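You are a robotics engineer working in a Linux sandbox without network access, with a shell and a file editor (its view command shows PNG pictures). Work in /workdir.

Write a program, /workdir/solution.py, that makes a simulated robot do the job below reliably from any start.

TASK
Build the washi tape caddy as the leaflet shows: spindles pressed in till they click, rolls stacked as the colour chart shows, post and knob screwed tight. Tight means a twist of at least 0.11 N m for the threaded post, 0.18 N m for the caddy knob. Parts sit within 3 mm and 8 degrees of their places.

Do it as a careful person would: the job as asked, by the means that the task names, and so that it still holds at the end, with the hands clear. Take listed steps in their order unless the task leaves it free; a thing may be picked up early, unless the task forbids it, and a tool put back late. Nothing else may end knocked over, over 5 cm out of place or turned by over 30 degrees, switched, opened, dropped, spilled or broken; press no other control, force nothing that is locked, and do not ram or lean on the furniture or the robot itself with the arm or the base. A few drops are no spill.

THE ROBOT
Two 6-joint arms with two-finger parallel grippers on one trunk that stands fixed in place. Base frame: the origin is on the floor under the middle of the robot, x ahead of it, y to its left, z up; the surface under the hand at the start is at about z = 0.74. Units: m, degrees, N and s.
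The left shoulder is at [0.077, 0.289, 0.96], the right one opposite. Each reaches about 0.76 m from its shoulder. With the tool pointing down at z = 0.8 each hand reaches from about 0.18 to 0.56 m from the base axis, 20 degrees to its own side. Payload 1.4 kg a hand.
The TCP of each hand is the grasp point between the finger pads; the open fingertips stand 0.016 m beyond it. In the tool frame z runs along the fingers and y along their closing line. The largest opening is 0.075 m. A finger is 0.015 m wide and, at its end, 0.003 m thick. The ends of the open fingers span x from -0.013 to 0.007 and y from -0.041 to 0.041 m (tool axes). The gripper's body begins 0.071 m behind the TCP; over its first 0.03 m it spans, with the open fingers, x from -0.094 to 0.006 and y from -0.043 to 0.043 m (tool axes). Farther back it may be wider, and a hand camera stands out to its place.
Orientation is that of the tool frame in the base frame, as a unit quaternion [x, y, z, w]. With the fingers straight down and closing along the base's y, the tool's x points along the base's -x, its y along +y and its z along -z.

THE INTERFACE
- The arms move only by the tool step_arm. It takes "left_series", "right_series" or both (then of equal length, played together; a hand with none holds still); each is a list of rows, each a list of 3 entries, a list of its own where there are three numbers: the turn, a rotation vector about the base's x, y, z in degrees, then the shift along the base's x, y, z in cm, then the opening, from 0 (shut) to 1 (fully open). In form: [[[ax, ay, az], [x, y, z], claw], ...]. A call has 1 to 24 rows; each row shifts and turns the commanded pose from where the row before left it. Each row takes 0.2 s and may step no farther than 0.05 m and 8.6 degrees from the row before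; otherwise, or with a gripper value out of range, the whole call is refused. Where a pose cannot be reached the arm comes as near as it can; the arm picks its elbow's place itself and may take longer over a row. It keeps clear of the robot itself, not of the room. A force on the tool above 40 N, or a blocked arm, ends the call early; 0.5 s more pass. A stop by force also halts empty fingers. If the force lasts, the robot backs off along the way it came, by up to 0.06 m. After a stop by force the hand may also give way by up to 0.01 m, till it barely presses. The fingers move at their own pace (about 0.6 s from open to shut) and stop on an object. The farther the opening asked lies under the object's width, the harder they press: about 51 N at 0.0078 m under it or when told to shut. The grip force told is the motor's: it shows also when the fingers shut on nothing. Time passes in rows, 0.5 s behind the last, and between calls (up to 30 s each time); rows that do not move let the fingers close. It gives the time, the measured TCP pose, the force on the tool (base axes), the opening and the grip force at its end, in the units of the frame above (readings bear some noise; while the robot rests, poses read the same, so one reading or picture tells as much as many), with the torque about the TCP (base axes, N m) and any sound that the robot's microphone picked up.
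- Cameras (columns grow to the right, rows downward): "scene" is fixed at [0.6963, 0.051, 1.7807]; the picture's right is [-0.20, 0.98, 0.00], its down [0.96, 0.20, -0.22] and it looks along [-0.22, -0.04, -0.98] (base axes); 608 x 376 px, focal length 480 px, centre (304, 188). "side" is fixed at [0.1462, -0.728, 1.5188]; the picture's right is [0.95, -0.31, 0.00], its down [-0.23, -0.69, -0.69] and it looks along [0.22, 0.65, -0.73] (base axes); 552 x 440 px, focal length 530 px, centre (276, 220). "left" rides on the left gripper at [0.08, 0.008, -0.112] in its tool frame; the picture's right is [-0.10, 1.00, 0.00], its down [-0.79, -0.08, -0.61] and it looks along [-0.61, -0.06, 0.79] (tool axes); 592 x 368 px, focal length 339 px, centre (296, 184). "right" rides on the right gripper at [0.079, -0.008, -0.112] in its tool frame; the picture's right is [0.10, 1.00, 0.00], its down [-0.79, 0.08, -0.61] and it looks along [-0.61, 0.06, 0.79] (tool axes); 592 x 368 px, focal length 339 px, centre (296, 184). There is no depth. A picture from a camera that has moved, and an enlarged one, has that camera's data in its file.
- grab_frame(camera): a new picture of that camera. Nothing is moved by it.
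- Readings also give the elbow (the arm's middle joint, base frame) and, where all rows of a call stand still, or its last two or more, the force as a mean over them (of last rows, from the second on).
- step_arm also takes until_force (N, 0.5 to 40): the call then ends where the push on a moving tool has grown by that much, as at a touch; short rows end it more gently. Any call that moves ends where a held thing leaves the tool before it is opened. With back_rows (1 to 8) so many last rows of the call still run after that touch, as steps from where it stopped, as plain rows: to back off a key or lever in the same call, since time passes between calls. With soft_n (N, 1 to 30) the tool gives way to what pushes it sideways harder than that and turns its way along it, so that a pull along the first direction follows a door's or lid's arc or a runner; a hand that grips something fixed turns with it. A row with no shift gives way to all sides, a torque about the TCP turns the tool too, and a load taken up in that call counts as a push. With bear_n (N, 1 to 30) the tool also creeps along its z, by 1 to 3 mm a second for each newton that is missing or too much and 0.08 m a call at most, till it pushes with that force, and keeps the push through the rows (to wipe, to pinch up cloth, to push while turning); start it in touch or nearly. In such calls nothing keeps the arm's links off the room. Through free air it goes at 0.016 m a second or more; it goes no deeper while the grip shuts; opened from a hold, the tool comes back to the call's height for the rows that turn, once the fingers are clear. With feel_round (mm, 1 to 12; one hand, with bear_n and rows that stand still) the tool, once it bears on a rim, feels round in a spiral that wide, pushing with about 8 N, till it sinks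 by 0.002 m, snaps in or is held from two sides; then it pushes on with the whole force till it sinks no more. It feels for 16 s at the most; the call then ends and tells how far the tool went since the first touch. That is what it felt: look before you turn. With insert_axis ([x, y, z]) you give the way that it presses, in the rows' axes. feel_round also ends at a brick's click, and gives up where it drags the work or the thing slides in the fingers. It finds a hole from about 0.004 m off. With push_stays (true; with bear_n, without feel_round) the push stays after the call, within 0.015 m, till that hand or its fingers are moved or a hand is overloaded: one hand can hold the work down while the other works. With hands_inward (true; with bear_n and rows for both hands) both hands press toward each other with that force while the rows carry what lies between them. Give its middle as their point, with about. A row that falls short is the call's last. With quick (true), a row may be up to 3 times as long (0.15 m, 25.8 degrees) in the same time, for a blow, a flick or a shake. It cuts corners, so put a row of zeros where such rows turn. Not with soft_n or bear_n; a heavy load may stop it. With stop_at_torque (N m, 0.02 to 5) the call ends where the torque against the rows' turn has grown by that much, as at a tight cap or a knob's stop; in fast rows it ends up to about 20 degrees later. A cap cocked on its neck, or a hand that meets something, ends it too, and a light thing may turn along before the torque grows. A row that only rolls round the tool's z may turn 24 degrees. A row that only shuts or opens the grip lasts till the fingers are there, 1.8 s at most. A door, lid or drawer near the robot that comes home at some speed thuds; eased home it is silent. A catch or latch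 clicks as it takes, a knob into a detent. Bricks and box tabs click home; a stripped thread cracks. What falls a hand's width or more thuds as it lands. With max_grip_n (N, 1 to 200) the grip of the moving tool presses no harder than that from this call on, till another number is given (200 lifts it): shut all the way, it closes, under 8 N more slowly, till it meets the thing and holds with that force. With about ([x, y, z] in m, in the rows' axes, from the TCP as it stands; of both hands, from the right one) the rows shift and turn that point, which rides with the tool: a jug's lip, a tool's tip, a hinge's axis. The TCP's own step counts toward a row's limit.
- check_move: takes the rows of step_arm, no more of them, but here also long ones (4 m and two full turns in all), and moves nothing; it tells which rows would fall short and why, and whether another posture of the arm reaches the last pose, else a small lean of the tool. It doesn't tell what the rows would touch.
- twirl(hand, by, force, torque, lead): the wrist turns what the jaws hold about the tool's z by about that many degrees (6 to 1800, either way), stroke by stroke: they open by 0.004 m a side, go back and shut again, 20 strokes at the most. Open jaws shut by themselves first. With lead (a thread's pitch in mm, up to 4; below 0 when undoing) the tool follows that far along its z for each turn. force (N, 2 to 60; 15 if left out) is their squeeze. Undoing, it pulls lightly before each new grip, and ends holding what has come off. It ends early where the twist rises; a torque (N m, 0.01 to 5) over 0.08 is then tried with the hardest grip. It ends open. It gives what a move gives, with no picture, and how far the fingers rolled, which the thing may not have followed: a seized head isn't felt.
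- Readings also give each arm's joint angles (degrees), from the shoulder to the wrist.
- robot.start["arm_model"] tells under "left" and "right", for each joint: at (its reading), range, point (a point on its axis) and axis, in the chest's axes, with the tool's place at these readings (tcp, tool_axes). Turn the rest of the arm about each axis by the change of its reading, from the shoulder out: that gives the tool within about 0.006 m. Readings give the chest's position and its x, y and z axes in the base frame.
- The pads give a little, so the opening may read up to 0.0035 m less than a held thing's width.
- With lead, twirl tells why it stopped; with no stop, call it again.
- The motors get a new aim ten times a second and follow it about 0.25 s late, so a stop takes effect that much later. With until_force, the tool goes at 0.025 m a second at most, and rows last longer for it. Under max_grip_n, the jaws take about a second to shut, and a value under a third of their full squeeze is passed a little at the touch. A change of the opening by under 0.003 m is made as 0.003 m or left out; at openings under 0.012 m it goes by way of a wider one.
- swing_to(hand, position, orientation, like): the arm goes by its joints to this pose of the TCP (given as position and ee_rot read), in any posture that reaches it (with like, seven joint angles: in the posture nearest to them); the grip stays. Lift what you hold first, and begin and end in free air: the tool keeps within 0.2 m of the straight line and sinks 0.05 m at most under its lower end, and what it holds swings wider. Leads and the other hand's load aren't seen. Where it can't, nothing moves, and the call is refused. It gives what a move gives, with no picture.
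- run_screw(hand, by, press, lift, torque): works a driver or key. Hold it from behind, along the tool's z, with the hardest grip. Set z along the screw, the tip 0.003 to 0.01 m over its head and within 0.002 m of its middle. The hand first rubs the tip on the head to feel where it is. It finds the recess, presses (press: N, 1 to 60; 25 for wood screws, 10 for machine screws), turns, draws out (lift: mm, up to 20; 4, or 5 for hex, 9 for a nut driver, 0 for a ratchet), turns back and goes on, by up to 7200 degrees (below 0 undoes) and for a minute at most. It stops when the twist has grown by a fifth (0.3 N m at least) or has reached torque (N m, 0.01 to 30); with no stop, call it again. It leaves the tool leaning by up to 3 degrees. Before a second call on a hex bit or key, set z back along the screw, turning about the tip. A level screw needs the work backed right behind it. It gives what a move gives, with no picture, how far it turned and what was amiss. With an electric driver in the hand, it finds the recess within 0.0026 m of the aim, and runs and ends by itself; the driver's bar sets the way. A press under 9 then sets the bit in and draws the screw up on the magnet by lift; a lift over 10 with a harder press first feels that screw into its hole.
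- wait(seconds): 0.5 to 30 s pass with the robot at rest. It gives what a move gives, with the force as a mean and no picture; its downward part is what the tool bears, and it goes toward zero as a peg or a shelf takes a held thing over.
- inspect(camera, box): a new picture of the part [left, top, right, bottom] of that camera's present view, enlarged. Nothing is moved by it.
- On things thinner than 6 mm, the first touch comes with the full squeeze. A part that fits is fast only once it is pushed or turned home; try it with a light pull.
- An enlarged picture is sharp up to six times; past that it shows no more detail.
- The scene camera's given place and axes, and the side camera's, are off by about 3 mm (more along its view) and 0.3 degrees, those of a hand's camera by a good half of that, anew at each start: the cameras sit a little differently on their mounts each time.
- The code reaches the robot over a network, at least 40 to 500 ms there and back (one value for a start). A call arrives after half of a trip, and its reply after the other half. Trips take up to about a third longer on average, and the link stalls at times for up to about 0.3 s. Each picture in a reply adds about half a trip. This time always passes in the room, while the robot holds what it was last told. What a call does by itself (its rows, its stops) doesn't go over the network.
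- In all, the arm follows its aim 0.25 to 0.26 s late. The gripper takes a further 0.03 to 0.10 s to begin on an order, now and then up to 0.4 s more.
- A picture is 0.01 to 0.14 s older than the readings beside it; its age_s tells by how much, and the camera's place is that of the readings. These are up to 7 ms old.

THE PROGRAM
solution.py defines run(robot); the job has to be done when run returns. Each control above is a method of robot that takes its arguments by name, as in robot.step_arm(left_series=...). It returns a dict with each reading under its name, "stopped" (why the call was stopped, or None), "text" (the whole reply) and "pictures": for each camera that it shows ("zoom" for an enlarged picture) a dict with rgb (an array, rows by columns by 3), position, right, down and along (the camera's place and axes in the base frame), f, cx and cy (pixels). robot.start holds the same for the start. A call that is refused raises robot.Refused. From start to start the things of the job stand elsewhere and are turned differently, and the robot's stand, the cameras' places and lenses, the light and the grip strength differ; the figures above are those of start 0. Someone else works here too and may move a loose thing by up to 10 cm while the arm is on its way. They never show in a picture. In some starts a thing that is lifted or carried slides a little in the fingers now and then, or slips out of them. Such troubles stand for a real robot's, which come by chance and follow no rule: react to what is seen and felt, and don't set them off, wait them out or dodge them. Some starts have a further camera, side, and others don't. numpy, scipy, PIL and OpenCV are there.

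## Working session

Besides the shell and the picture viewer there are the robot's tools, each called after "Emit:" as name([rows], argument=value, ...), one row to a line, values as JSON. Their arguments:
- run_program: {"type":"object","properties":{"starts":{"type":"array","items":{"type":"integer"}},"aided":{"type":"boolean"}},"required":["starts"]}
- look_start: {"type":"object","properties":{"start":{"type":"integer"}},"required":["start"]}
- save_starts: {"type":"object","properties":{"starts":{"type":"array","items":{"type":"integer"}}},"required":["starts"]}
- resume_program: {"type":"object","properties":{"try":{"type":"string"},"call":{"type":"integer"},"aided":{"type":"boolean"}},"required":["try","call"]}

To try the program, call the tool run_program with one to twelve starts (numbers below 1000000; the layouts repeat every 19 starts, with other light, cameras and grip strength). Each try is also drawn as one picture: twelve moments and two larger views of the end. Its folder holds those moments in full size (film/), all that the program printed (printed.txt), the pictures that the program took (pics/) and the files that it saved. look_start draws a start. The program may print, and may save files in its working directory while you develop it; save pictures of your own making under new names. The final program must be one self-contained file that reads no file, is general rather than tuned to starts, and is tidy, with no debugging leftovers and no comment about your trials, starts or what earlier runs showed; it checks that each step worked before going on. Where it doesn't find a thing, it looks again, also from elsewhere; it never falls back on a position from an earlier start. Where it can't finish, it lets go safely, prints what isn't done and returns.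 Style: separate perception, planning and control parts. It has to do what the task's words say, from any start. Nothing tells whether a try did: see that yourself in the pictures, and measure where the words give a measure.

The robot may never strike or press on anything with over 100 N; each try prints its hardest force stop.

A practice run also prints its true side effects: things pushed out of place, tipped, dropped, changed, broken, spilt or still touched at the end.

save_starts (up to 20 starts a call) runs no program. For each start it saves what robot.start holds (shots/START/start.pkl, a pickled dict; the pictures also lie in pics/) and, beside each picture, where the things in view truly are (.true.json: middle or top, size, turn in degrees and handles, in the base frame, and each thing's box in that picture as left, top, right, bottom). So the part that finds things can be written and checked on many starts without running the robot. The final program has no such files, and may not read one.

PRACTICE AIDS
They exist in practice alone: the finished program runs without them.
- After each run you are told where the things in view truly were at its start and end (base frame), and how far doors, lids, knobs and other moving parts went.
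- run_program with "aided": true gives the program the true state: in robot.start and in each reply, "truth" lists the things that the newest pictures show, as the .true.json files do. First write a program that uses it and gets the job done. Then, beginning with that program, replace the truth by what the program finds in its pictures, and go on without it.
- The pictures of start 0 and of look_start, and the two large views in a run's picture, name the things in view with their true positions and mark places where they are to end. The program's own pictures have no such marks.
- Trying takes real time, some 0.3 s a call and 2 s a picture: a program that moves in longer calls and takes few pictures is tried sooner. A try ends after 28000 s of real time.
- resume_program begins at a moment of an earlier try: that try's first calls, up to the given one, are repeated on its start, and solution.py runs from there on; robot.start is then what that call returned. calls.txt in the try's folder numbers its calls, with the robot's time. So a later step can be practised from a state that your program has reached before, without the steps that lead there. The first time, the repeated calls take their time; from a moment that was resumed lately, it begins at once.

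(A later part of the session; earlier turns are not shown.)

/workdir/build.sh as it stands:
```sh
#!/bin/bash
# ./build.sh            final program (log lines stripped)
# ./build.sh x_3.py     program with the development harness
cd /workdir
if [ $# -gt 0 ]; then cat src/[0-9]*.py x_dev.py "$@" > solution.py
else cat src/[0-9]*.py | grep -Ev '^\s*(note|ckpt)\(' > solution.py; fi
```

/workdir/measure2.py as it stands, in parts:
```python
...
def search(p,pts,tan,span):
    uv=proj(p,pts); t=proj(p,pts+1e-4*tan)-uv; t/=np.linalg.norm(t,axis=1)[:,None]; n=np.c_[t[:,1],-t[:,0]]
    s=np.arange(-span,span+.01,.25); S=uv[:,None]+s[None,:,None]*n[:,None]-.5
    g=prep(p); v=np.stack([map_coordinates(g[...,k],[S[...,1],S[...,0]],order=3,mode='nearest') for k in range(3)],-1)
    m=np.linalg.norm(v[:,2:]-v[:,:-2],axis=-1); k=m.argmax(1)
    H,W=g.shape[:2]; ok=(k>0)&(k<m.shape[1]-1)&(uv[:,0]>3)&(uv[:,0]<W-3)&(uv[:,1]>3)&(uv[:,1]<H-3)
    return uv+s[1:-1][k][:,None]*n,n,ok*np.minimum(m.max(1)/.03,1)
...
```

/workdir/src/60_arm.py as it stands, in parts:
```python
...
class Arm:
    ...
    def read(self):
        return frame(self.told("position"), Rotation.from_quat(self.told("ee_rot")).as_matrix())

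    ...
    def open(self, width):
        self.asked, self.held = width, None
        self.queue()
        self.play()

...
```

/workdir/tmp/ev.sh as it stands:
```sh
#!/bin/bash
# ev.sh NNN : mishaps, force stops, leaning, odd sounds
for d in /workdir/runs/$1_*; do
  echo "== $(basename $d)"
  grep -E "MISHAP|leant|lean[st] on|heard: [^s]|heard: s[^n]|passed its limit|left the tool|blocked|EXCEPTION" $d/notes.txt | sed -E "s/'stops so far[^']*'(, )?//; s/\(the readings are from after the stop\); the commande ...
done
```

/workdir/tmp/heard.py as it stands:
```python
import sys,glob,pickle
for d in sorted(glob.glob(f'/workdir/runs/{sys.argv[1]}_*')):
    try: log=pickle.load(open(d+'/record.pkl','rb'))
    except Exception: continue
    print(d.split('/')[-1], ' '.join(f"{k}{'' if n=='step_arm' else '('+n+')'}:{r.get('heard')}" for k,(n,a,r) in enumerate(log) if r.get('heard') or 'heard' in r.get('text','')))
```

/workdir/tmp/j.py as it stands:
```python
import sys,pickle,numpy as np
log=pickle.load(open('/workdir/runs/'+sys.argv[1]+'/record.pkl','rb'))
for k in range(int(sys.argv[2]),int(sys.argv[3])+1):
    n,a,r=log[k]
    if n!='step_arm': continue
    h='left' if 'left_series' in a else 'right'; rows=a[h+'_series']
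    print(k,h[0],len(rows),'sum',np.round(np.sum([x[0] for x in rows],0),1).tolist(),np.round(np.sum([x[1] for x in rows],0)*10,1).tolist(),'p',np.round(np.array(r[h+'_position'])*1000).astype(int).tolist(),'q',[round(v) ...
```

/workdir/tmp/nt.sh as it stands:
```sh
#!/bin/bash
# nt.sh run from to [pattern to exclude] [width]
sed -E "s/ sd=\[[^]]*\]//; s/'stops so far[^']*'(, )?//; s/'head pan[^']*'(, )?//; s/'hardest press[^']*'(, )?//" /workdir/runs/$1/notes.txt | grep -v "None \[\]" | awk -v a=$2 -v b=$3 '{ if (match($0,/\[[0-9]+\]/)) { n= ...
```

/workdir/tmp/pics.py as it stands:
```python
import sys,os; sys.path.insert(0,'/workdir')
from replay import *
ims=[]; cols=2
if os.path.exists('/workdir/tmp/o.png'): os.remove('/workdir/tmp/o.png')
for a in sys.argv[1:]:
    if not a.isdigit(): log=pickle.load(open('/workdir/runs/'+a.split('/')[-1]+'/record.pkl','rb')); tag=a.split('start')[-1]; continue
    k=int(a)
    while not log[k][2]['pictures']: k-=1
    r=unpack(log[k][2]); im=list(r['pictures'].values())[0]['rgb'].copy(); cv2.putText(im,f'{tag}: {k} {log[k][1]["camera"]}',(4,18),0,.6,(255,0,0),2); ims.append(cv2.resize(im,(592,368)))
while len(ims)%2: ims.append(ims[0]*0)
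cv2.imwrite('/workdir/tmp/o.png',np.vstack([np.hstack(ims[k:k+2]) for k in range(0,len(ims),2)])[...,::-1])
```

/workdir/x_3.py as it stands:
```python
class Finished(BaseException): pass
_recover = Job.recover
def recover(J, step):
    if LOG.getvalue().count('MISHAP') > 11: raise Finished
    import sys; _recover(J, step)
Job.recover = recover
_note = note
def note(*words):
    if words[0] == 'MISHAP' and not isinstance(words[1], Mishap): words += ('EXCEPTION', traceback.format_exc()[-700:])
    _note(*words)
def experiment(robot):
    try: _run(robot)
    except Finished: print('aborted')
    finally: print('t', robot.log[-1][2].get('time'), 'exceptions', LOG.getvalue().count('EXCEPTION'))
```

```bash
cd /workdir && tmp/nt.sh 014_start7 372 384 "" 170; python tmp/j.py 014_start7 379 383 | cut -c1-200; tmp/nt.sh 012_start8 104 111 "" 170; for r in runs/016* runs/018*; do python - "$r" <<'EOF'
import sys,re
t=open(sys.argv[1]+'/notes.txt').read().split('\n'); out=[]; first=False; name=''
for l in t:
    if ' STEP ' in l: name=l.split(' STEP ')[1].rsplit(' ',1)[0]
    if ' shut ' in l: first=True
    if '  held ' in l and first:
        first=False; d=[float(x) for x in re.search(r'd=\[([^\]]*)\]',l).group(1).split()]
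        s=(d[3]**2+d[4]**2+d[5]**2)**.5; a=(d[0]**2+d[1]**2+d[2]**2)**.5
        if s>5 or a>8: out.append(f'{name}:{s:.0f}mm,{a:.0f}d')
print(sys.argv[1][5:],*out)
EOF
done
```

```text
[373] follow sup=0.55/727 d=[ 0. -0. 0.21 1.09 -0.05 0. ]
[374] seated sup=0.63/238 d=[ 0.14 -0.31 -0. 1.62 1.05 -9.99] [1.66 1.06 0.51]
[374] CKPT 8 cpu 110.6
[374] STEP red roll 657.1
[378] pick red roll left 1.247 sup=0.87/149 d=[ 0.09 -0.02 0. -0.64 0.98 -0.84]
[381] shut 0.038 13 [ 0.24 0.02 -0.03 0.29 -0.11 -0.98]
 [382] stopped in row 4 (left hand): the held thing left the tool; the commanded pose is now the measured one ['stopped in row 4 (left hand): the held thing left the tool
[382] MISHAP the left arm was stopped: stopped in row 4 (left hand): the held thing left the tool; the commanded pose is now the measured one
[382] STEP red roll 676.5
379 l 5 sum [1.8, 0.3, 0.4] [2.6, 1.2, -44.3] p [532, 322, 770] q [-8, 57, 69, 55, 89, 90] F [-0.3, -0.5, 1.0] w 0.0524 
380 l 2 sum [0.1, 0.1, -0.1] [-0.9, 0.2, -1.4] p [531, 322, 768] q [-8, 57, 69, 55, 89, 90] F [0.7, 0.4, 1.1] w 0.0524 
381 l 2 sum [0.0, 0.0, 0.0] [0.0, 0.0, 0.0] p [531, 322, 768] q [-8, 57, 69, 55, 89, 90] F [4.5, 0.5, 1.0] w 0.038 
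382 l 4 sum [0.2, 0.1, -0.2] [0.2, -0.1, 45.0] p [532, 322, 813] q [-8, 53, 66, 62, 89, 90] F [8.7, 2.5, -1.6] w 0.0212 stopped in row 4 (left hand): the held t
383 l 3 sum [1.2, 0.5, 0.4] [3.1, -1.4, 1.4] p [535, 321, 813] q [-8, 54, 64, 64, 90, 91] F [3.7, 0.8, -0.2] w 0.048 
[104] turned 9 -111.7 0.0187 [-8.0, -4.8, 1.9] [-0.03, -0.05, 0.07]
[106] turned 10 -112.7 0.0187 [-11.7, -7.8, 2.0] [0.21, -0.21, 0.03]
[108] turned 11 -111.3 0.0187 [-8.9, -6.3, 0.8] [0.01, -0.04, 0.15]
 [110] stopped in row 5 (right hand): the held thing left the tool; the commanded pose is now the measured one ['stopped in row 5 (right hand): the held thing left the to
[110] turned 12 -14.36 0 [1.7, 0.3, -0.7] [-0.04, 0.02, 0.0]
[111] side sup=0.54/228 d=[-0.02 0.05 0.14 5.61 5.95 0.32]
[111] seated sup=0.45/146 d=[ 0.03 -0.23 0. -0.18 -0.12 -1.23] [-0.02 -0.1 2.93]
016_start20 left spindle:6mm,1d
016_start22
016_start25
016_start27
016_start28
016_start29
016_start30
016_start32 right spindle:5mm,23d
016_start33 post:10mm,1d
016_start34
016_start36
016_start37
018_start31
018_start35 orange roll:5mm,1d
018_start38
018_start40 right spindle:3mm,14d
018_start43
018_start45
018_start46
018_start47
018_start51
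018_start52
018_start53 yellow roll:1mm,16d
018_start56
```

```bash
cd /workdir; ./build.sh x_3.py && (timeout 560 python mock.py x_3.py 0 5 > tmp/m1.txt 2>&1 & timeout 560 python mock.py x_3.py 2 9 > tmp/m2.txt 2>&1; wait); tail -n 12 tmp/m1.txt tmp/m2.txt | cut -c1-200
```

```text
==> tmp/m1.txt <==
The caddy is built.
t 900.8 exceptions 0
calls 549 cpu 31
0 sim 901 pics 201 calls 348 [] 18 relays 3
The caddy is built.
t 851.0 exceptions 0
calls 535 cpu 91
5 sim 851 pics 196 calls 339 [] 18 relays 1

==> tmp/m2.txt <==
The caddy is built.
t 965.8 exceptions 0
calls 597 cpu 32
2 sim 966 pics 208 calls 389 [] 18 relays 4
right spindle: the right spindle is not found
red roll: the red roll is not found
The caddy is built.
t 873.0 exceptions 0
calls 541 cpu 69
9 sim 873 pics 207 calls 334 ['[168] MISHAP the right spindle is not found', '[270] MISHAP the red roll is not found'] 20 relays 1
```

Emit:
run_program(starts=[75,66,70,59,62,49,44,55,42,48,39,41])

```text
start 75: the program ran to its end; ended at 2385 s after 1007 calls; force stops 0; side effects: none; picture: runs/021_start75/film.png
truly, at the start (base frame, m): black washi roll middle [0.26, 0.278, 0.756], turned 108.0 degrees; brown washi roll middle [0.423, -0.198, 0.756], turned -159.0 degrees; grey washi roll middle [0.26, -0.44, 0.753], turned 30.0 degrees; white washi roll middle [0.399, -0.378, 0.756], turned 77.0 degrees; red washi roll middle [0.202, 0.089, 0.747], turned -7.0 degrees; orange washi roll middle [0.431, 0.134, 0.756], turned 135.0 degrees; yellow washi roll middle [0.436, 0.234, 0.756], turned -67.0 degrees; pink washi roll middle [0.333, -0.182, 0.756], turned -114.0 degrees; purple washi roll middle [0.217, -0.259, 0.747], turned -124.0 degrees; blue washi roll middle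 [0.321, -0.261, 0.756], turned 100.0 degrees; teal washi roll middle [0.201, 0.189, 0.747], turned 46.0 degrees; green washi roll middle [0.31, 0.063, 0.756], turned 4.0 degrees; three-armed plate middle [0.489, -0.32, 0.761], turned -90.0 degrees; threaded post middle [0.51, -0.205, 0.79], turned 90.0 degrees; spindle middle [0.355, 0.275, 0.76], turned -115.0 degrees; spindle middle [0.452, 0.066, 0.76], turned -80.0 degrees
truly, at the end (base frame, m): black washi roll middle [0.483, -0.069, 0.774], turned -132.0 degrees; brown washi roll middle [0.484, -0.067, 0.789], turned -127.0 degrees; grey washi roll middle [0.485, -0.068, 0.804], turned -148.0 degrees; white washi roll middle [0.484, -0.069, 0.819], turned -4.0 degrees; red washi roll middle [0.415, -0.032, 0.774], turned 34.0 degrees; orange washi roll middle [0.414, -0.031, 0.789], turned -163.0 degrees; yellow washi roll middle [0.414, -0.031, 0.804], turned -7.0 degrees; pink washi roll middle [0.415, -0.03, 0.819], turned 178.0 degrees; purple washi roll middle [0.417, -0.106, 0.774], turned -173.0 degrees; blue washi roll middle [0.417, -0.106, 0.789], turned 30.0 degrees; teal washi roll middle [0.416, -0.107, 0.804], turned -4.0 degrees; green washi roll middle [0.417, -0.108, 0.819], turned -56.0 degrees; three-armed plate middle [0.451, -0.066, 0.849], turned -87.0 degrees; threaded post middle [0.439, -0.069, 0.808], turned 100.0 degrees; spindle middle [0.417, -0.108, 0.799], turned 154.0 degrees; spindle middle [0.484, -0.068, 0.799], turned -122.0 degrees
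right spindle: no hand can get at the spindle
plate: the plate is not seen to be home
plate: the plate is not found
plate: the plate is not found
plate: the plate is not found
plate: the plate is not found
plate: the plate is not found
plate: the plate is not found
plate: the plate is not found
plate: the plate is not found
Stopped: the plate has failed 9 times.
Not done: plate, knob.
t 2384.5 exceptions 0
calls 1007 cpu 574

start 66: the program ran to its end; ended at 1382 s after 682 calls; force stops 0; side effects: none; picture: runs/021_start66/film.png
truly, at the start (base frame, m): black washi roll middle [0.511, 0.31, 0.756], turned -40.0 degrees; brown washi roll middle [0.201, 0.092, 0.747], turned 104.0 degrees; grey washi roll middle [0.214, -0.074, 0.747], turned 79.0 degrees; white washi roll middle [0.323, -0.378, 0.756], turned -102.0 degrees; red washi roll middle [0.232, 0.308, 0.752], turned -88.0 degrees; orange washi roll middle [0.295, 0.188, 0.756], turned -35.0 degrees; yellow washi roll middle [0.431, 0.244, 0.756], turned -50.0 degrees; pink washi roll middle [0.191, -0.267, 0.747], turned 139.0 degrees; purple washi roll middle [0.336, -0.261, 0.756], turned 152.0 degrees; blue washi roll middle [0.18, -0.175, 0.747], turned -8.0 degrees; teal washi roll middle [0.327, 0.091, 0.756], turned -54.0 degrees; green washi roll middle [0.423, 0.139, 0.756], turned -163.0 degrees; three-armed plate middle [0.489, -0.27, 0.761], turned -90.0 degrees; threaded post middle [0.51, -0.155, 0.79], turned 90.0 degrees; spindle middle [0.436, 0.419, 0.752], turned 93.0 degrees; spindle middle [0.234, 0.198, 0.757], turned 142.0 degrees
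truly, at the end (base frame, m): black washi roll middle [0.483, -0.021, 0.774], turned -105.0 degrees; brown washi roll middle [0.485, -0.021, 0.789], turned 55.0 degrees; grey washi roll middle [0.485, -0.021, 0.804], turned 54.0 degrees; white washi roll middle [0.485, -0.022, 0.819], turned -156.0 degrees; red washi roll middle [0.416, 0.016, 0.774], turned -12.0 degrees; orange washi roll middle [0.417, 0.017, 0.789], turned -4.0 degrees; yellow washi roll middle [0.418, 0.018, 0.804], turned 1.0 degrees; pink washi roll middle [0.418, 0.019, 0.819], turned 49.0 degrees; purple washi roll middle [0.417, -0.06, 0.774], turned 42.0 degrees; teal washi roll middle [0.418, -0.06, 0.804], turned 87.0 degrees; green washi roll middle [0.418, -0.06, 0.819], turned 125.0 degrees; three-armed plate middle [0.45, -0.021, 0.837], turned -91.0 degrees; threaded post middle [0.439, -0.021, 0.808], turned 111.0 degrees; spindle middle [0.417, 0.018, 0.799], turned 98.0 degrees; spindle middle [0.484, -0.022, 0.799], turned -68.0 degrees; caddy knob middle [0.439, -0.021, 0.859], turned -97.0 degrees
left spindle: the left spindle is not seen to be home
The caddy is built.
t 1381.6 exceptions 0
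calls 682 cpu 272

start 70: the program ran to its end; ended at 1453 s after 651 calls; force stops 0; side effects: none; picture: runs/021_start70/film.png
truly, at the start (base frame, m): black washi roll middle [0.481, 0.362, 0.756], turned -93.0 degrees; brown washi roll middle [0.19, -0.177, 0.747], turned -70.0 degrees; grey washi roll middle [0.191, -0.101, 0.747], turned 67.0 degrees; white washi roll middle [0.321, -0.285, 0.756], turned -85.0 degrees; red washi roll middle [0.187, 0.174, 0.747], turned 66.0 degrees; orange washi roll middle [0.333, 0.149, 0.756], turned -56.0 degrees; yellow washi roll middle [0.417, 0.369, 0.756], turned -13.0 degrees; pink washi roll middle [0.38, -0.175, 0.756], turned 78.0 degrees; purple washi roll middle [0.449, -0.094, 0.756], turned -130.0 degrees; blue washi roll middle [0.244, -0.248, 0.755], turned 24.0 degrees; teal washi roll middle [0.19, 0.105, 0.747], turned 35.0 degrees; green washi roll middle [0.193, 0.39, 0.747], turned -26.0 degrees; three-armed plate middle [0.489, -0.22, 0.761], turned -90.0 degrees; threaded post middle [0.51, -0.105, 0.79], turned 90.0 degrees; spindle middle [0.34, 0.301, 0.76], turned 36.0 degrees; spindle middle [0.208, 0.263, 0.751], turned 67.0 degrees
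truly, at the end (base frame, m): black washi roll middle [0.477, 0.038, 0.774], turned -56.0 degrees; brown washi roll middle [0.477, 0.038, 0.789], turned -25.0 degrees; grey washi roll middle [0.478, 0.037, 0.804], turned 113.0 degrees; white washi roll middle [0.478, 0.039, 0.819], turned -9.0 degrees; red washi roll middle [0.412, 0.079, 0.774], turned 113.0 degrees; orange washi roll middle [0.413, 0.081, 0.789], turned 101.0 degrees; yellow washi roll middle [0.412, 0.08, 0.804], turned 124.0 degrees; pink washi roll middle [0.412, 0.08, 0.819], turned -97.0 degrees; purple washi roll middle [0.41, 0.004, 0.774], turned -125.0 degrees; blue washi roll middle [0.41, 0.004, 0.789], turned -24.0 degrees; teal washi roll middle [0.409, 0.003, 0.804], turned -149.0 degrees; green washi roll middle [0.408, 0.003, 0.819], turned 70.0 degrees; three-armed plate middle [0.445, 0.039, 0.837], turned -93.0 degrees; threaded post middle [0.434, 0.04, 0.808], turned 108.0 degrees; spindle middle [0.41, 0.002, 0.799], turned -166.0 degrees; spindle middle [0.479, 0.038, 0.799], turned 102.0 degrees
black roll: the black roll is not where it was
The caddy is built.
t 1452.7 exceptions 0
calls 651 cpu 246

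start 59: the program ran to its end; ended at 1595 s after 745 calls; force stops 0; side effects: none; picture: runs/021_start59/film.png
truly, at the start (base frame, m): black washi roll middle [0.625, 0.343, 0.747], turned 148.0 degrees; brown washi roll middle [0.519, -0.207, 0.756], turned 115.0 degrees; grey washi roll middle [0.533, -0.289, 0.756], turned -27.0 degrees; white washi roll middle [0.572, -0.382, 0.756], turned 54.0 degrees; red washi roll middle [0.388, 0.286, 0.747], turned -56.0 degrees; orange washi roll middle [0.44, 0.173, 0.753], turned 159.0 degrees; yellow washi roll middle [0.477, 0.301, 0.753], turned 76.0 degrees; pink washi roll middle [0.441, -0.185, 0.754], turned -129.0 degrees; purple washi roll middle [0.396, -0.301, 0.747], turned 157.0 degrees; blue washi roll middle [0.407, -0.394, 0.747], turned -111.0 degrees; teal washi roll middle [0.394, -0.039, 0.747], turned -156.0 degrees; green washi roll middle [0.659, 0.058, 0.756], turned 98.0 degrees; three-armed plate middle [0.689, -0.32, 0.761], turned -90.0 degrees; threaded post middle [0.71, -0.205, 0.79], turned 90.0 degrees; spindle middle [0.481, 0.23, 0.76], turned 120.0 degrees; spindle middle [0.498, 0.15, 0.76], turned -38.0 degrees
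truly, at the end (base frame, m): black washi roll middle [0.696, -0.067, 0.774], turned 58.0 degrees; brown washi roll middle [0.697, -0.068, 0.789], turned 113.0 degrees; grey washi roll middle [0.696, -0.066, 0.804], turned 15.0 degrees; white washi roll middle [0.696, -0.067, 0.819], turned 46.0 degrees; red washi roll middle [0.625, -0.041, 0.774], turned -21.0 degrees; orange washi roll middle [0.623, -0.04, 0.789], turned 140.0 degrees; yellow washi roll middle [0.625, -0.041, 0.804], turned -47.0 degrees; pink washi roll middle [0.625, -0.041, 0.819], turned -100.0 degrees; purple washi roll middle [0.637, -0.117, 0.774], turned 130.0 degrees; blue washi roll middle [0.636, -0.114, 0.789], turned -11.0 degrees; teal washi roll middle [0.636, -0.117, 0.804], turned 113.0 degrees; green washi roll middle [0.636, -0.115, 0.819], turned 18.0 degrees; three-armed plate middle [0.665, -0.072, 0.837], turned -81.0 degrees; threaded post middle [0.653, -0.074, 0.808], turned 99.0 degrees; spindle middle [0.637, -0.116, 0.799], turned 71.0 degrees; spindle middle [0.625, -0.039, 0.799], turned 92.0 degrees
orange roll: the orange roll is not where it was
The caddy is built.
t 1594.4 exceptions 0
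calls 745 cpu 268

start 62: the program ran to its end; ended at 1309 s after 651 calls; force stops 0; side effects: none; picture: runs/021_start62/film.png
truly, at the start (base frame, m): black washi roll middle [0.35, 0.481, 0.747], turned -33.0 degrees; brown washi roll middle [0.431, 0.207, 0.756], turned 177.0 degrees; grey washi roll middle [0.281, -0.278, 0.756], turned 110.0 degrees; white washi roll middle [0.371, -0.233, 0.756], turned 132.0 degrees; red washi roll middle [0.21, 0.222, 0.747], turned -177.0 degrees; orange washi roll middle [0.186, 0.335, 0.747], turned 177.0 degrees; yellow washi roll middle [0.432, 0.391, 0.756], turned 93.0 degrees; pink washi roll middle [0.339, -0.047, 0.756], turned 131.0 degrees; purple washi roll middle [0.193, 0.141, 0.747], turned -158.0 degrees; blue washi roll middle [0.19, -0.158, 0.747], turned 61.0 degrees; teal washi roll middle [0.351, 0.217, 0.756], turned 82.0 degrees; green washi roll middle [0.287, 0.3, 0.756], turned -80.0 degrees; three-armed plate middle [0.489, -0.17, 0.761], turned -90.0 degrees; threaded post middle [0.51, -0.055, 0.79], turned 90.0 degrees; spindle middle [0.502, 0.394, 0.76], turned 10.0 degrees; spindle middle [0.51, 0.285, 0.793], turned 90.0 degrees
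truly, at the end (base frame, m): black washi roll middle [0.481, 0.091, 0.774], turned -165.0 degrees; brown washi roll middle [0.481, 0.091, 0.789], turned -64.0 degrees; grey washi roll middle [0.483, 0.091, 0.804], turned -31.0 degrees; white washi roll middle [0.481, 0.092, 0.819], turned 32.0 degrees; red washi roll middle [0.414, 0.13, 0.774], turned -158.0 degrees; orange washi roll middle [0.415, 0.13, 0.789], turned -94.0 degrees; yellow washi roll middle [0.414, 0.132, 0.804], turned 63.0 degrees; pink washi roll middle [0.414, 0.13, 0.819], turned -89.0 degrees; purple washi roll middle [0.415, 0.054, 0.774], turned 31.0 degrees; blue washi roll middle [0.414, 0.055, 0.789], turned 20.0 degrees; teal washi roll middle [0.412, 0.054, 0.804], turned -150.0 degrees; green washi roll middle [0.413, 0.054, 0.819], turned 50.0 degrees; three-armed plate middle [0.448, 0.091, 0.837], turned -91.0 degrees; threaded post middle [0.437, 0.092, 0.808], turned 109.0 degrees; spindle middle [0.414, 0.054, 0.799], turned 125.0 degrees; spindle middle [0.482, 0.091, 0.799], turned 68.0 degrees
The caddy is built.
t 1308.7 exceptions 0
calls 651 cpu 318

start 49: the program ran to its end; ended at 1480 s after 685 calls; force stops 0; side effects: none; picture: runs/021_start49/film.png
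truly, at the start (base frame, m): black washi roll middle [0.628, 0.263, 0.756], turned -41.0 degrees; brown washi roll middle [0.294, -0.209, 0.747], turned 160.0 degrees; grey washi roll middle [0.438, -0.184, 0.756], turned -178.0 degrees; white washi roll middle [0.518, -0.44, 0.753], turned 159.0 degrees; red washi roll middle [0.513, 0.128, 0.756], turned -14.0 degrees; orange washi roll middle [0.32, 0.065, 0.747], turned -101.0 degrees; yellow washi roll middle [0.484, 0.228, 0.756], turned 29.0 degrees; pink washi roll middle [0.401, -0.439, 0.754], turned -161.0 degrees; purple washi roll middle [0.318, -0.295, 0.747], turned 155.0 degrees; blue washi roll middle [0.391, -0.302, 0.756], turned -22.0 degrees; teal washi roll middle [0.328, 0.303, 0.747], turned 124.0 degrees; green washi roll middle [0.408, 0.056, 0.756], turned 99.0 degrees; three-armed plate middle [0.589, -0.32, 0.761], turned -90.0 degrees; threaded post middle [0.61, -0.205, 0.79], turned 90.0 degrees; spindle middle [0.543, 0.203, 0.76], turned -82.0 degrees; spindle middle [0.605, 0.026, 0.76], turned -23.0 degrees
truly, at the end (base frame, m): black washi roll middle [0.588, -0.068, 0.774], turned -40.0 degrees; brown washi roll middle [0.589, -0.067, 0.789], turned 80.0 degrees; grey washi roll middle [0.589, -0.067, 0.804], turned -157.0 degrees; white washi roll middle [0.588, -0.067, 0.819], turned -92.0 degrees; red washi roll middle [0.521, -0.03, 0.774], turned -44.0 degrees; orange washi roll middle [0.522, -0.03, 0.789], turned -121.0 degrees; yellow washi roll middle [0.522, -0.029, 0.804], turned -32.0 degrees; pink washi roll middle [0.522, -0.029, 0.819], turned 8.0 degrees; purple washi roll middle [0.522, -0.107, 0.774], turned 104.0 degrees; blue washi roll middle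 [0.522, -0.106, 0.789], turned -118.0 degrees; teal washi roll middle [0.522, -0.106, 0.804], turned 156.0 degrees; green washi roll middle [0.522, -0.107, 0.819], turned 113.0 degrees; three-armed plate middle [0.554, -0.069, 0.837], turned -90.0 degrees; threaded post middle [0.543, -0.068, 0.808], turned 110.0 degrees; spindle middle [0.588, -0.068, 0.799], turned 135.0 degrees; spindle middle [0.52, -0.107, 0.799], turned 176.0 degrees
blue roll: the blue roll is not where it was
The caddy is built.
t 1479.9 exceptions 0
calls 685 cpu 352

start 44: the program ran to its end; ended at 1313 s after 680 calls; force stops 0; side effects: none; picture: runs/021_start44/film.png
truly, at the start (base frame, m): black washi roll middle [0.615, 0.277, 0.756], turned -50.0 degrees; brown washi roll middle [0.304, -0.251, 0.747], turned 29.0 degrees; grey washi roll middle [0.456, -0.218, 0.756], turned 7.0 degrees; white washi roll middle [0.498, -0.39, 0.756], turned -157.0 degrees; red washi roll middle [0.409, 0.064, 0.756], turned 9.0 degrees; orange washi roll middle [0.293, 0.05, 0.747], turned 66.0 degrees; yellow washi roll middle [0.535, 0.211, 0.756], turned 130.0 degrees; pink washi roll middle [0.356, -0.184, 0.756], turned 90.0 degrees; purple washi roll middle [0.442, -0.278, 0.756], turned 83.0 degrees; blue washi roll middle [0.388, -0.4, 0.756], turned 77.0 degrees; teal washi roll middle [0.312, 0.165, 0.747], turned 84.0 degrees; green washi roll middle [0.514, 0.042, 0.756], turned 154.0 degrees; three-armed plate middle [0.589, -0.32, 0.761], turned -90.0 degrees; threaded post middle [0.61, -0.205, 0.79], turned 90.0 degrees; spindle middle [0.502, 0.273, 0.76], turned -158.0 degrees; spindle middle [0.571, 0.111, 0.76], turned 2.0 degrees
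truly, at the end (base frame, m): black washi roll middle [0.582, -0.063, 0.774], turned -22.0 degrees; brown washi roll middle [0.583, -0.062, 0.789], turned 113.0 degrees; grey washi roll middle [0.584, -0.061, 0.804], turned 19.0 degrees; white washi roll middle [0.584, -0.062, 0.819], turned -105.0 degrees; red washi roll middle [0.513, -0.026, 0.774], turned 0.0 degrees; orange washi roll middle [0.514, -0.028, 0.789], turned -119.0 degrees; yellow washi roll middle [0.514, -0.027, 0.804], turned 122.0 degrees; pink washi roll middle [0.514, -0.027, 0.819], turned 122.0 degrees; purple washi roll middle [0.52, -0.105, 0.774], turned 6.0 degrees; blue washi roll middle [0.52, -0.106, 0.789], turned -1.0 degrees; teal washi roll middle [0.519, -0.105, 0.804], turned -4.0 degrees; green washi roll middle [0.52, -0.105, 0.819], turned -102.0 degrees; three-armed plate middle [0.549, -0.064, 0.837], turned -86.0 degrees; threaded post middle [0.537, -0.065, 0.808], turned 114.0 degrees; spindle middle [0.582, -0.061, 0.799], turned 103.0 degrees; spindle middle [0.518, -0.105, 0.799], turned -164.0 degrees
plate: the plate does not go on
The caddy is built.
t 1313.0 exceptions 0
calls 680 cpu 227

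start 55: the program ran to its end; ended at 1136 s after 609 calls; force stops 0; side effects: none; picture: runs/021_start55/film.png
truly, at the start (base frame, m): black washi roll middle [0.371, 0.251, 0.756], turned -95.0 degrees; brown washi roll middle [0.338, -0.356, 0.753], turned -62.0 degrees; grey washi roll middle [0.31, -0.121, 0.747], turned -150.0 degrees; white washi roll middle [0.489, -0.345, 0.756], turned -64.0 degrees; red washi roll middle [0.406, 0.117, 0.756], turned 65.0 degrees; orange washi roll middle [0.531, 0.113, 0.756], turned -75.0 degrees; yellow washi roll middle [0.503, 0.327, 0.756], turned 9.0 degrees; pink washi roll middle [0.395, -0.155, 0.756], turned 59.0 degrees; purple washi roll middle [0.404, -0.279, 0.756], turned 31.0 degrees; blue washi roll middle [0.313, -0.23, 0.747], turned -124.0 degrees; teal washi roll middle [0.292, 0.151, 0.747], turned 41.0 degrees; green washi roll middle [0.48, 0.207, 0.756], turned -60.0 degrees; three-armed plate middle [0.589, -0.27, 0.761], turned -90.0 degrees; threaded post middle [0.61, -0.155, 0.79], turned 90.0 degrees; spindle middle [0.617, 0.289, 0.761], turned -102.0 degrees; spindle middle [0.561, 0.21, 0.761], turned -3.0 degrees
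truly, at the end (base frame, m): black washi roll middle [0.585, -0.01, 0.774], turned -142.0 degrees; brown washi roll middle [0.587, -0.008, 0.789], turned -149.0 degrees; grey washi roll middle [0.586, -0.007, 0.804], turned -108.0 degrees; white washi roll middle [0.587, -0.009, 0.819], turned -32.0 degrees; red washi roll middle [0.518, 0.027, 0.774], turned 8.0 degrees; orange washi roll middle [0.518, 0.027, 0.789], turned -90.0 degrees; yellow washi roll middle [0.518, 0.028, 0.804], turned 45.0 degrees; pink washi roll middle [0.518, 0.027, 0.819], turned 92.0 degrees; purple washi roll middle [0.52, -0.049, 0.774], turned 113.0 degrees; blue washi roll middle [0.521, -0.049, 0.789], turned 58.0 degrees; teal washi roll middle [0.521, -0.05, 0.804], turned 62.0 degrees; green washi roll middle [0.521, -0.05, 0.819], turned -96.0 degrees; three-armed plate middle [0.552, -0.01, 0.837], turned -88.0 degrees; threaded post middle [0.54, -0.01, 0.808], turned 101.0 degrees; spindle middle [0.519, -0.05, 0.799], turned -173.0 degrees; spindle middle [0.585, -0.009, 0.799], turned -156.0 degrees
The caddy is built.
t 1136.1 exceptions 0
calls 609 cpu 189

start 42: the program ran to its end; ended at 1377 s after 688 calls; force stops 0; side effects: none; picture: runs/021_start42/film.png
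truly, at the start (base frame, m): black washi roll middle [0.45, 0.403, 0.753], turned 90.0 degrees; brown washi roll middle [0.415, -0.105, 0.756], turned 137.0 degrees; grey washi roll middle [0.252, -0.282, 0.747], turned 82.0 degrees; white washi roll middle [0.473, -0.312, 0.756], turned -11.0 degrees; red washi roll middle [0.234, 0.323, 0.747], turned 111.0 degrees; orange washi roll middle [0.404, 0.261, 0.756], turned 108.0 degrees; yellow washi roll middle [0.312, 0.399, 0.754], turned -125.0 degrees; pink washi roll middle [0.339, -0.233, 0.756], turned 44.0 degrees; purple washi roll middle [0.338, -0.157, 0.756], turned -109.0 degrees; blue washi roll middle [0.255, -0.075, 0.747], turned 154.0 degrees; teal washi roll middle [0.238, 0.195, 0.747], turned -125.0 degrees; green washi roll middle [0.235, 0.115, 0.747], turned 168.0 degrees; three-armed plate middle [0.539, -0.22, 0.761], turned -90.0 degrees; threaded post middle [0.56, -0.105, 0.79], turned 90.0 degrees; spindle middle [0.515, 0.353, 0.76], turned 19.0 degrees; spindle middle [0.395, 0.177, 0.76], turned -84.0 degrees
truly, at the end (base frame, m): black washi roll middle [0.544, 0.037, 0.774], turned -11.0 degrees; brown washi roll middle [0.544, 0.037, 0.789], turned 137.0 degrees; grey washi roll middle [0.545, 0.037, 0.804], turned 20.0 degrees; white washi roll middle [0.546, 0.037, 0.819], turned -12.0 degrees; red washi roll middle [0.478, 0.077, 0.774], turned -100.0 degrees; orange washi roll middle [0.48, 0.078, 0.789], turned 166.0 degrees; yellow washi roll middle [0.479, 0.077, 0.804], turned 65.0 degrees; pink washi roll middle [0.479, 0.077, 0.819], turned 3.0 degrees; purple washi roll middle [0.478, 0.002, 0.774], turned 169.0 degrees; blue washi roll middle [0.479, 0.001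, 0.789], turned -9.0 degrees; teal washi roll middle [0.479, 0.0, 0.804], turned 42.0 degrees; green washi roll middle [0.479, 0.0, 0.819], turned 125.0 degrees; three-armed plate middle [0.512, 0.039, 0.837], turned -91.0 degrees; threaded post middle [0.5, 0.039, 0.808], turned 101.0 degrees; spindle middle [0.477, 0.001, 0.799], turned -117.0 degrees; spindle middle [0.545, 0.039, 0.799], turned 156.0 degrees
orange roll: the orange roll is not where it was
knob: the base is not where it was
The caddy is built.
t 1376.9 exceptions 0
calls 688 cpu 236

start 48: the program ran to its end; ended at 1417 s after 646 calls; force stops 0; side effects: none; picture: runs/021_start48/film.png
truly, at the start (base frame, m): black washi roll middle [0.402, 0.28, 0.756], turned -91.0 degrees; brown washi roll middle [0.433, -0.227, 0.756], turned -45.0 degrees; grey washi roll middle [0.367, -0.283, 0.756], turned 67.0 degrees; white washi roll middle [0.404, -0.38, 0.756], turned -11.0 degrees; red washi roll middle [0.251, -0.021, 0.747], turned 176.0 degrees; orange washi roll middle [0.311, 0.122, 0.756], turned 8.0 degrees; yellow washi roll middle [0.519, 0.25, 0.756], turned 88.0 degrees; pink washi roll middle [0.243, -0.348, 0.747], turned 57.0 degrees; purple washi roll middle [0.273, -0.099, 0.747], turned 137.0 degrees; blue washi roll middle [0.348, -0.443, 0.753], turned -100.0 degrees; teal washi roll middle [0.253, 0.221, 0.747], turned 111.0 degrees; green washi roll middle [0.237, 0.082, 0.747], turned -34.0 degrees; three-armed plate middle [0.539, -0.32, 0.761], turned -90.0 degrees; threaded post middle [0.56, -0.205, 0.79], turned 90.0 degrees; spindle middle [0.342, 0.269, 0.76], turned 5.0 degrees; spindle middle [0.468, 0.076, 0.76], turned -17.0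 degrees
truly, at the end (base frame, m): black washi roll middle [0.535, -0.07, 0.774], turned -151.0 degrees; brown washi roll middle [0.535, -0.069, 0.789], turned -105.0 degrees; grey washi roll middle [0.536, -0.067, 0.804], turned 7.0 degrees; white washi roll middle [0.535, -0.067, 0.819], turned 112.0 degrees; red washi roll middle [0.468, -0.032, 0.774], turned -133.0 degrees; orange washi roll middle [0.468, -0.031, 0.789], turned -8.0 degrees; yellow washi roll middle [0.468, -0.033, 0.804], turned -1.0 degrees; pink washi roll middle [0.468, -0.031, 0.819], turned 57.0 degrees; purple washi roll middle [0.471, -0.109, 0.774], turned 78.0 degrees; blue washi roll middle [0.47, -0.109, 0.789], turned -87.0 degrees; teal washi roll middle [0.47, -0.109, 0.804], turned 134.0 degrees; green washi roll middle [0.47, -0.109, 0.819], turned -82.0 degrees; three-armed plate middle [0.502, -0.069, 0.837], turned -89.0 degrees; threaded post middle [0.49, -0.07, 0.808], turned 112.0 degrees; spindle middle [0.535, -0.069, 0.799], turned -80.0 degrees; spindle middle [0.469, -0.11, 0.799], turned 107.0 degrees
The caddy is built.
t 1417.0 exceptions 0
calls 646 cpu 221

start 39: the program ran to its end; ended at 1281 s after 650 calls; force stops 0; side effects: none; picture: runs/021_start39/film.png
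truly, at the start (base frame, m): black washi roll middle [0.415, 0.384, 0.756], turned -114.0 degrees; brown washi roll middle [0.247, -0.1, 0.747], turned 161.0 degrees; grey washi roll middle [0.429, -0.189, 0.756], turned -3.0 degrees; white washi roll middle [0.396, -0.31, 0.756], turned -56.0 degrees; red washi roll middle [0.459, 0.148, 0.756], turned -107.0 degrees; orange washi roll middle [0.38, 0.257, 0.756], turned -53.0 degrees; yellow washi roll middle [0.326, 0.321, 0.756], turned 99.0 degrees; pink washi roll middle [0.253, -0.201, 0.747], turned -5.0 degrees; purple washi roll middle [0.373, -0.104, 0.756], turned -96.0 degrees; blue washi roll middle [0.242, -0.29, 0.747], turned 40.0 degrees; teal washi roll middle [0.493, 0.264, 0.756], turned 128.0 degrees; green washi roll middle [0.313, 0.16, 0.756], turned -138.0 degrees; three-armed plate middle [0.539, -0.22, 0.761], turned -90.0 degrees; threaded post middle [0.56, -0.105, 0.79], turned 90.0 degrees; spindle middle [0.495, 0.316, 0.76], turned -87.0 degrees; spindle middle [0.315, 0.248, 0.76], turned -60.0 degrees
truly, at the end (base frame, m): black washi roll middle [0.517, 0.037, 0.774], turned -62.0 degrees; brown washi roll middle [0.518, 0.038, 0.789], turned -138.0 degrees; grey washi roll middle [0.518, 0.038, 0.804], turned -11.0 degrees; white washi roll middle [0.518, 0.037, 0.819], turned -65.0 degrees; red washi roll middle [0.457, 0.087, 0.774], turned 65.0 degrees; yellow washi roll middle [0.458, 0.087, 0.804], turned 149.0 degrees; pink washi roll middle [0.457, 0.087, 0.819], turned -14.0 degrees; purple washi roll middle [0.445, 0.012, 0.774], turned -72.0 degrees; blue washi roll middle [0.446, 0.01, 0.789], turned 41.0 degrees; teal washi roll middle [0.445, 0.01, 0.804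], turned 18.0 degrees; green washi roll middle [0.445, 0.01, 0.819], turned -74.0 degrees; three-armed plate middle [0.484, 0.044, 0.837], turned -99.0 degrees; threaded post middle [0.473, 0.046, 0.808], turned 91.0 degrees; spindle middle [0.517, 0.039, 0.799], turned 38.0 degrees; spindle middle [0.444, 0.011, 0.799], turned 159.0 degrees; spindle middle [0.457, 0.088, 0.799], turned 163.0 degrees
red roll: the red roll is not where it was
The caddy is built.
t 1281.4 exceptions 0
calls 650 cpu 210

start 41: the program ran to its end; ended at 1455 s after 705 calls; force stops 0; side effects: none; picture: runs/021_start41/film.png
truly, at the start (base frame, m): black washi roll middle [0.411, 0.182, 0.756], turned 148.0 degrees; brown washi roll middle [0.44, 0.074, 0.756], turned 99.0 degrees; grey washi roll middle [0.306, -0.442, 0.747], turned -55.0 degrees; white washi roll middle [0.5, -0.441, 0.753], turned -166.0 degrees; red washi roll middle [0.339, 0.068, 0.753], turned 77.0 degrees; orange washi roll middle [0.338, 0.139, 0.753], turned 171.0 degrees; yellow washi roll middle [0.538, 0.225, 0.756], turned 179.0 degrees; pink washi roll middle [0.29, -0.271, 0.747], turned 89.0 degrees; purple washi roll middle [0.29, -0.169, 0.747], turned 57.0 degrees; blue washi roll middle [0.289, -0.051, 0.747], turned 59.0 degrees; teal washi roll middle [0.553, 0.088, 0.756], turned -85.0 degrees; green washi roll middle [0.291, 0.226, 0.747], turned 87.0 degrees; three-armed plate middle [0.589, -0.32, 0.761], turned -90.0 degrees; threaded post middle [0.61, -0.205, 0.79], turned 90.0 degrees; spindle middle [0.444, 0.273, 0.76], turned -6.0 degrees; spindle middle [0.501, 0.128, 0.76], turned -115.0 degrees
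truly, at the end (base frame, m): black washi roll middle [0.591, -0.066, 0.774], turned 111.0 degrees; brown washi roll middle [0.594, -0.068, 0.789], turned 68.0 degrees; grey washi roll middle [0.593, -0.068, 0.804], turned 58.0 degrees; white washi roll middle [0.592, -0.067, 0.819], turned -41.0 degrees; red washi roll middle [0.525, -0.032, 0.774], turned -135.0 degrees; orange washi roll middle [0.525, -0.031, 0.789], turned -17.0 degrees; yellow washi roll middle [0.524, -0.03, 0.804], turned 143.0 degrees; pink washi roll middle [0.525, -0.031, 0.819], turned -56.0 degrees; purple washi roll middle [0.53, -0.109, 0.774], turned -111.0 degrees; blue washi roll middle [0.53, -0.108, 0.789], turned -120.0 degrees; teal washi roll middle [0.53, -0.109, 0.804], turned -175.0 degrees; green washi roll middle [0.529, -0.109, 0.819], turned 29.0 degrees; three-armed plate middle [0.559, -0.068, 0.837], turned -87.0 degrees; threaded post middle [0.548, -0.069, 0.808], turned 114.0 degrees; spindle middle [0.593, -0.066, 0.799], turned 122.0 degrees; spindle middle [0.528, -0.109, 0.799], turned 98.0 degrees
teal roll: the teal roll does not go on
The caddy is built.
t 1455.1 exceptions 0
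calls 705 cpu 207
```

```bash
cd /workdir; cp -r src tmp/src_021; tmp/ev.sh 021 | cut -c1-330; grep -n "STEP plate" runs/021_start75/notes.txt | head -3
```

```text
== 021_start39
[318] MISHAP the red roll is not where it was
== 021_start41
[479] MISHAP the teal roll does not go on
== 021_start42
[347] MISHAP the orange roll is not where it was
[646] MISHAP the base is not where it was
== 021_start44
[488] MISHAP the plate does not go on
== 021_start48
   [500] None ['heard: pop']
   [633] stopped in row 6 (right hand): the torque grew by the amount asked; the commanded pose is now the measured one ['heard: pop', 'stopped in row 6 (right hand): the
== 021_start49
[448] MISHAP the blue roll is not where it was
   [546] None ['heard: pop']
== 021_start55
== 021_start59
   [344] None ['heard: pop']
[352] MISHAP the orange roll is not where it was
== 021_start62
== 021_start66
[240] MISHAP the left spindle is not seen to be home
   [669] stopped in row 10 (right hand): the torque grew by the amount asked; the commanded pose is now the measured one ['heard: pop', 'stopped in row 10 (right hand): t
   [673] None ['heard: pop']
== 021_start70
[244] MISHAP the black roll is not where it was
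== 021_start75
[212] MISHAP no hand can get at the spindle
[509] MISHAP the plate is not seen to be home
[586] MISHAP the plate is not found
[645] MISHAP the plate is not found
[703] MISHAP the plate is not found
[764] MISHAP the plate is not found
[825] MISHAP the plate is not found
[886] MISHAP the plate is not found
[947] MISHAP the plate is not found
[1006] MISHAP the plate is not found
373:[483] STEP plate 962.2
402:[509] STEP plate 1000
413:[586] STEP plate 1220
```

```bash
cd /workdir && tmp/nt.sh 021_start75 483 586 "" 200; python tmp/pics.py 021_start75 499 500 502 503 508 509; python tmp/heard.py 021 | cut -c1-200
```

```text
[483] seated sup=0.88/228 d=[ -0.06 -0.34 0.2 0.09 -0.84 -10.67] [ 0.13 -0.84 -0.17]
[483] CKPT 16 cpu 242.3
[483] STEP plate 962.2
[485] pick plate right 0.8529 sup=0.93/124 d=[-0.2 -0.44 0.03 4.17 -1.5 -1.45]
[487] shut 0.0315 30.3 [ 0.05 0.13 -0.13 -0.15 -1.39 -0.4 ]
[489] follow sup=0.63/1351 d=[-0. -0. 0.06 -0.09 0.23 -0.01]
[489] place 0.8457 lean 20
[491] follow sup=0.58/1351 d=[-0. 0. 0.09 0.02 0.14 -0.01]
[492] held sup=0.73/468 d=[0.06 0.26 0.05 0.05 0.18 1.38] wide 12.43 12.52 0.1251
[492] align [ -0.68 -0.34 0.78 4.75 3.88 -16.5 ]
[494] follow sup=0.60/1273 d=[-0. 0. 0.03 0.05 -0.12 -0.01]
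[495] held sup=0.71/456 d=[-0.12 -0.18 -0.05 0.19 0. -0.1 ] wide 11.83 11.91 0.1068
[497] follow sup=0.61/1128 d=[-0. 0. -0.15 -0.04 0.08 -0.01]
[498] held sup=0.46/462 d=[ 0.43 0.22 0.16 0.88 0.15 -0.78] near 6.632 6.543 0.9206
[498] peck 0 before [ 0.17 0.22 0.27 -2.26 -0.09 -1.47] after [ 0. 0. 0. -2.28 -0.33 -13.72] aside [0. 0.] [0.2, 0.3, 0.6]
[500] follow sup=0.60/1090 d=[-0. 0. 0.04 0. 0.04 -0.01]
[501] held sup=0.44/458 d=[-0.1 4.57 0.11 -0.37 -0.05 1.04] wide 0.2301 6.21 6.483
[501] peck 0 before [-0.39 -0.08 -2.32 2.28 0.33 9.22] after [ 0. 0. 0. -0.48 1.19 -1.4 ] aside [0. 0.] [1.6, 1.1, 4.5]
[503] follow sup=0.60/1096 d=[-0. 0. -0.18 -0.68 -0.24 -0.01]
[504] held sup=0.44/478 d=[-0.09 1.42 0.05 0.82 0.06 -0.35] near 6.354 6.051 2.778
[504] peck 1 before [-0.49 -4.46 -0.16 0.48 -1.19 4.9 ] after [ 0. 0. 0. 3.18 0.7 -3.92] aside [-0. 0.] [1.0, 1.0, 6.1]
[505] slid [-0.15 -0.87 -0.23 3.19 1.23 1.81] [3.2, 1.4, 4.2]
[508] follow sup=0.60/1099 d=[-0. -0. -0.05 -0.1 -0.01 -0.01]
[509] seated sup=0.13/446 d=[ 0.06 0.23 -0.05 0.22 0.2 -9.93] [ 0.21 0.2 -1.93]
[509] MISHAP the plate is not seen to be home
[509] STEP plate 1000
[514] follow sup=0.36/1521 d=[ 0. -0. -0.14 1.67 1.79 -0. ]
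[515] follow sup=0.49/1520 d=[ 0. -0. 0.57 2.18 2.69 0. ]
[521] seated sup=0.15/587 d=[-0.1 -0.03 0.05 0.22 0.16 -1.26] [0.22 0.15 6.74]
[537] doubted []
[543] seated sup=0.14/584 d=[-0.13 -0.08 -0.08 0.4 0.03 -1.43] [0.4 0.02 6.57]
[586] MISHAP the plate is not found
[586] STEP plate 1220
021_start39 164:snap 203:snap 238:snap
021_start41 168:snap 200:snap 243:snap
021_start42 171:snap 201:snap 243:snap
021_start44 163:snap 185:snap 227:snap
021_start48 169:snap 210:snap 247:snap 500:pop 504:snap 633:pop 634:snap
021_start49 186:snap 222:snap 269:snap 546:pop 547:snap
021_start55 165:snap 190:snap 218:snap
021_start59 173:snap 199:snap 240:snap 344:pop 727:snap
021_start62 172:snap 202:snap 237:snap
021_start66 174:snap 235:snap 287:snap 669:pop 670:snap 673:pop
021_start70 185:snap 211:snap 237:snap
021_start75 166:snap 199:snap 252:snap
```

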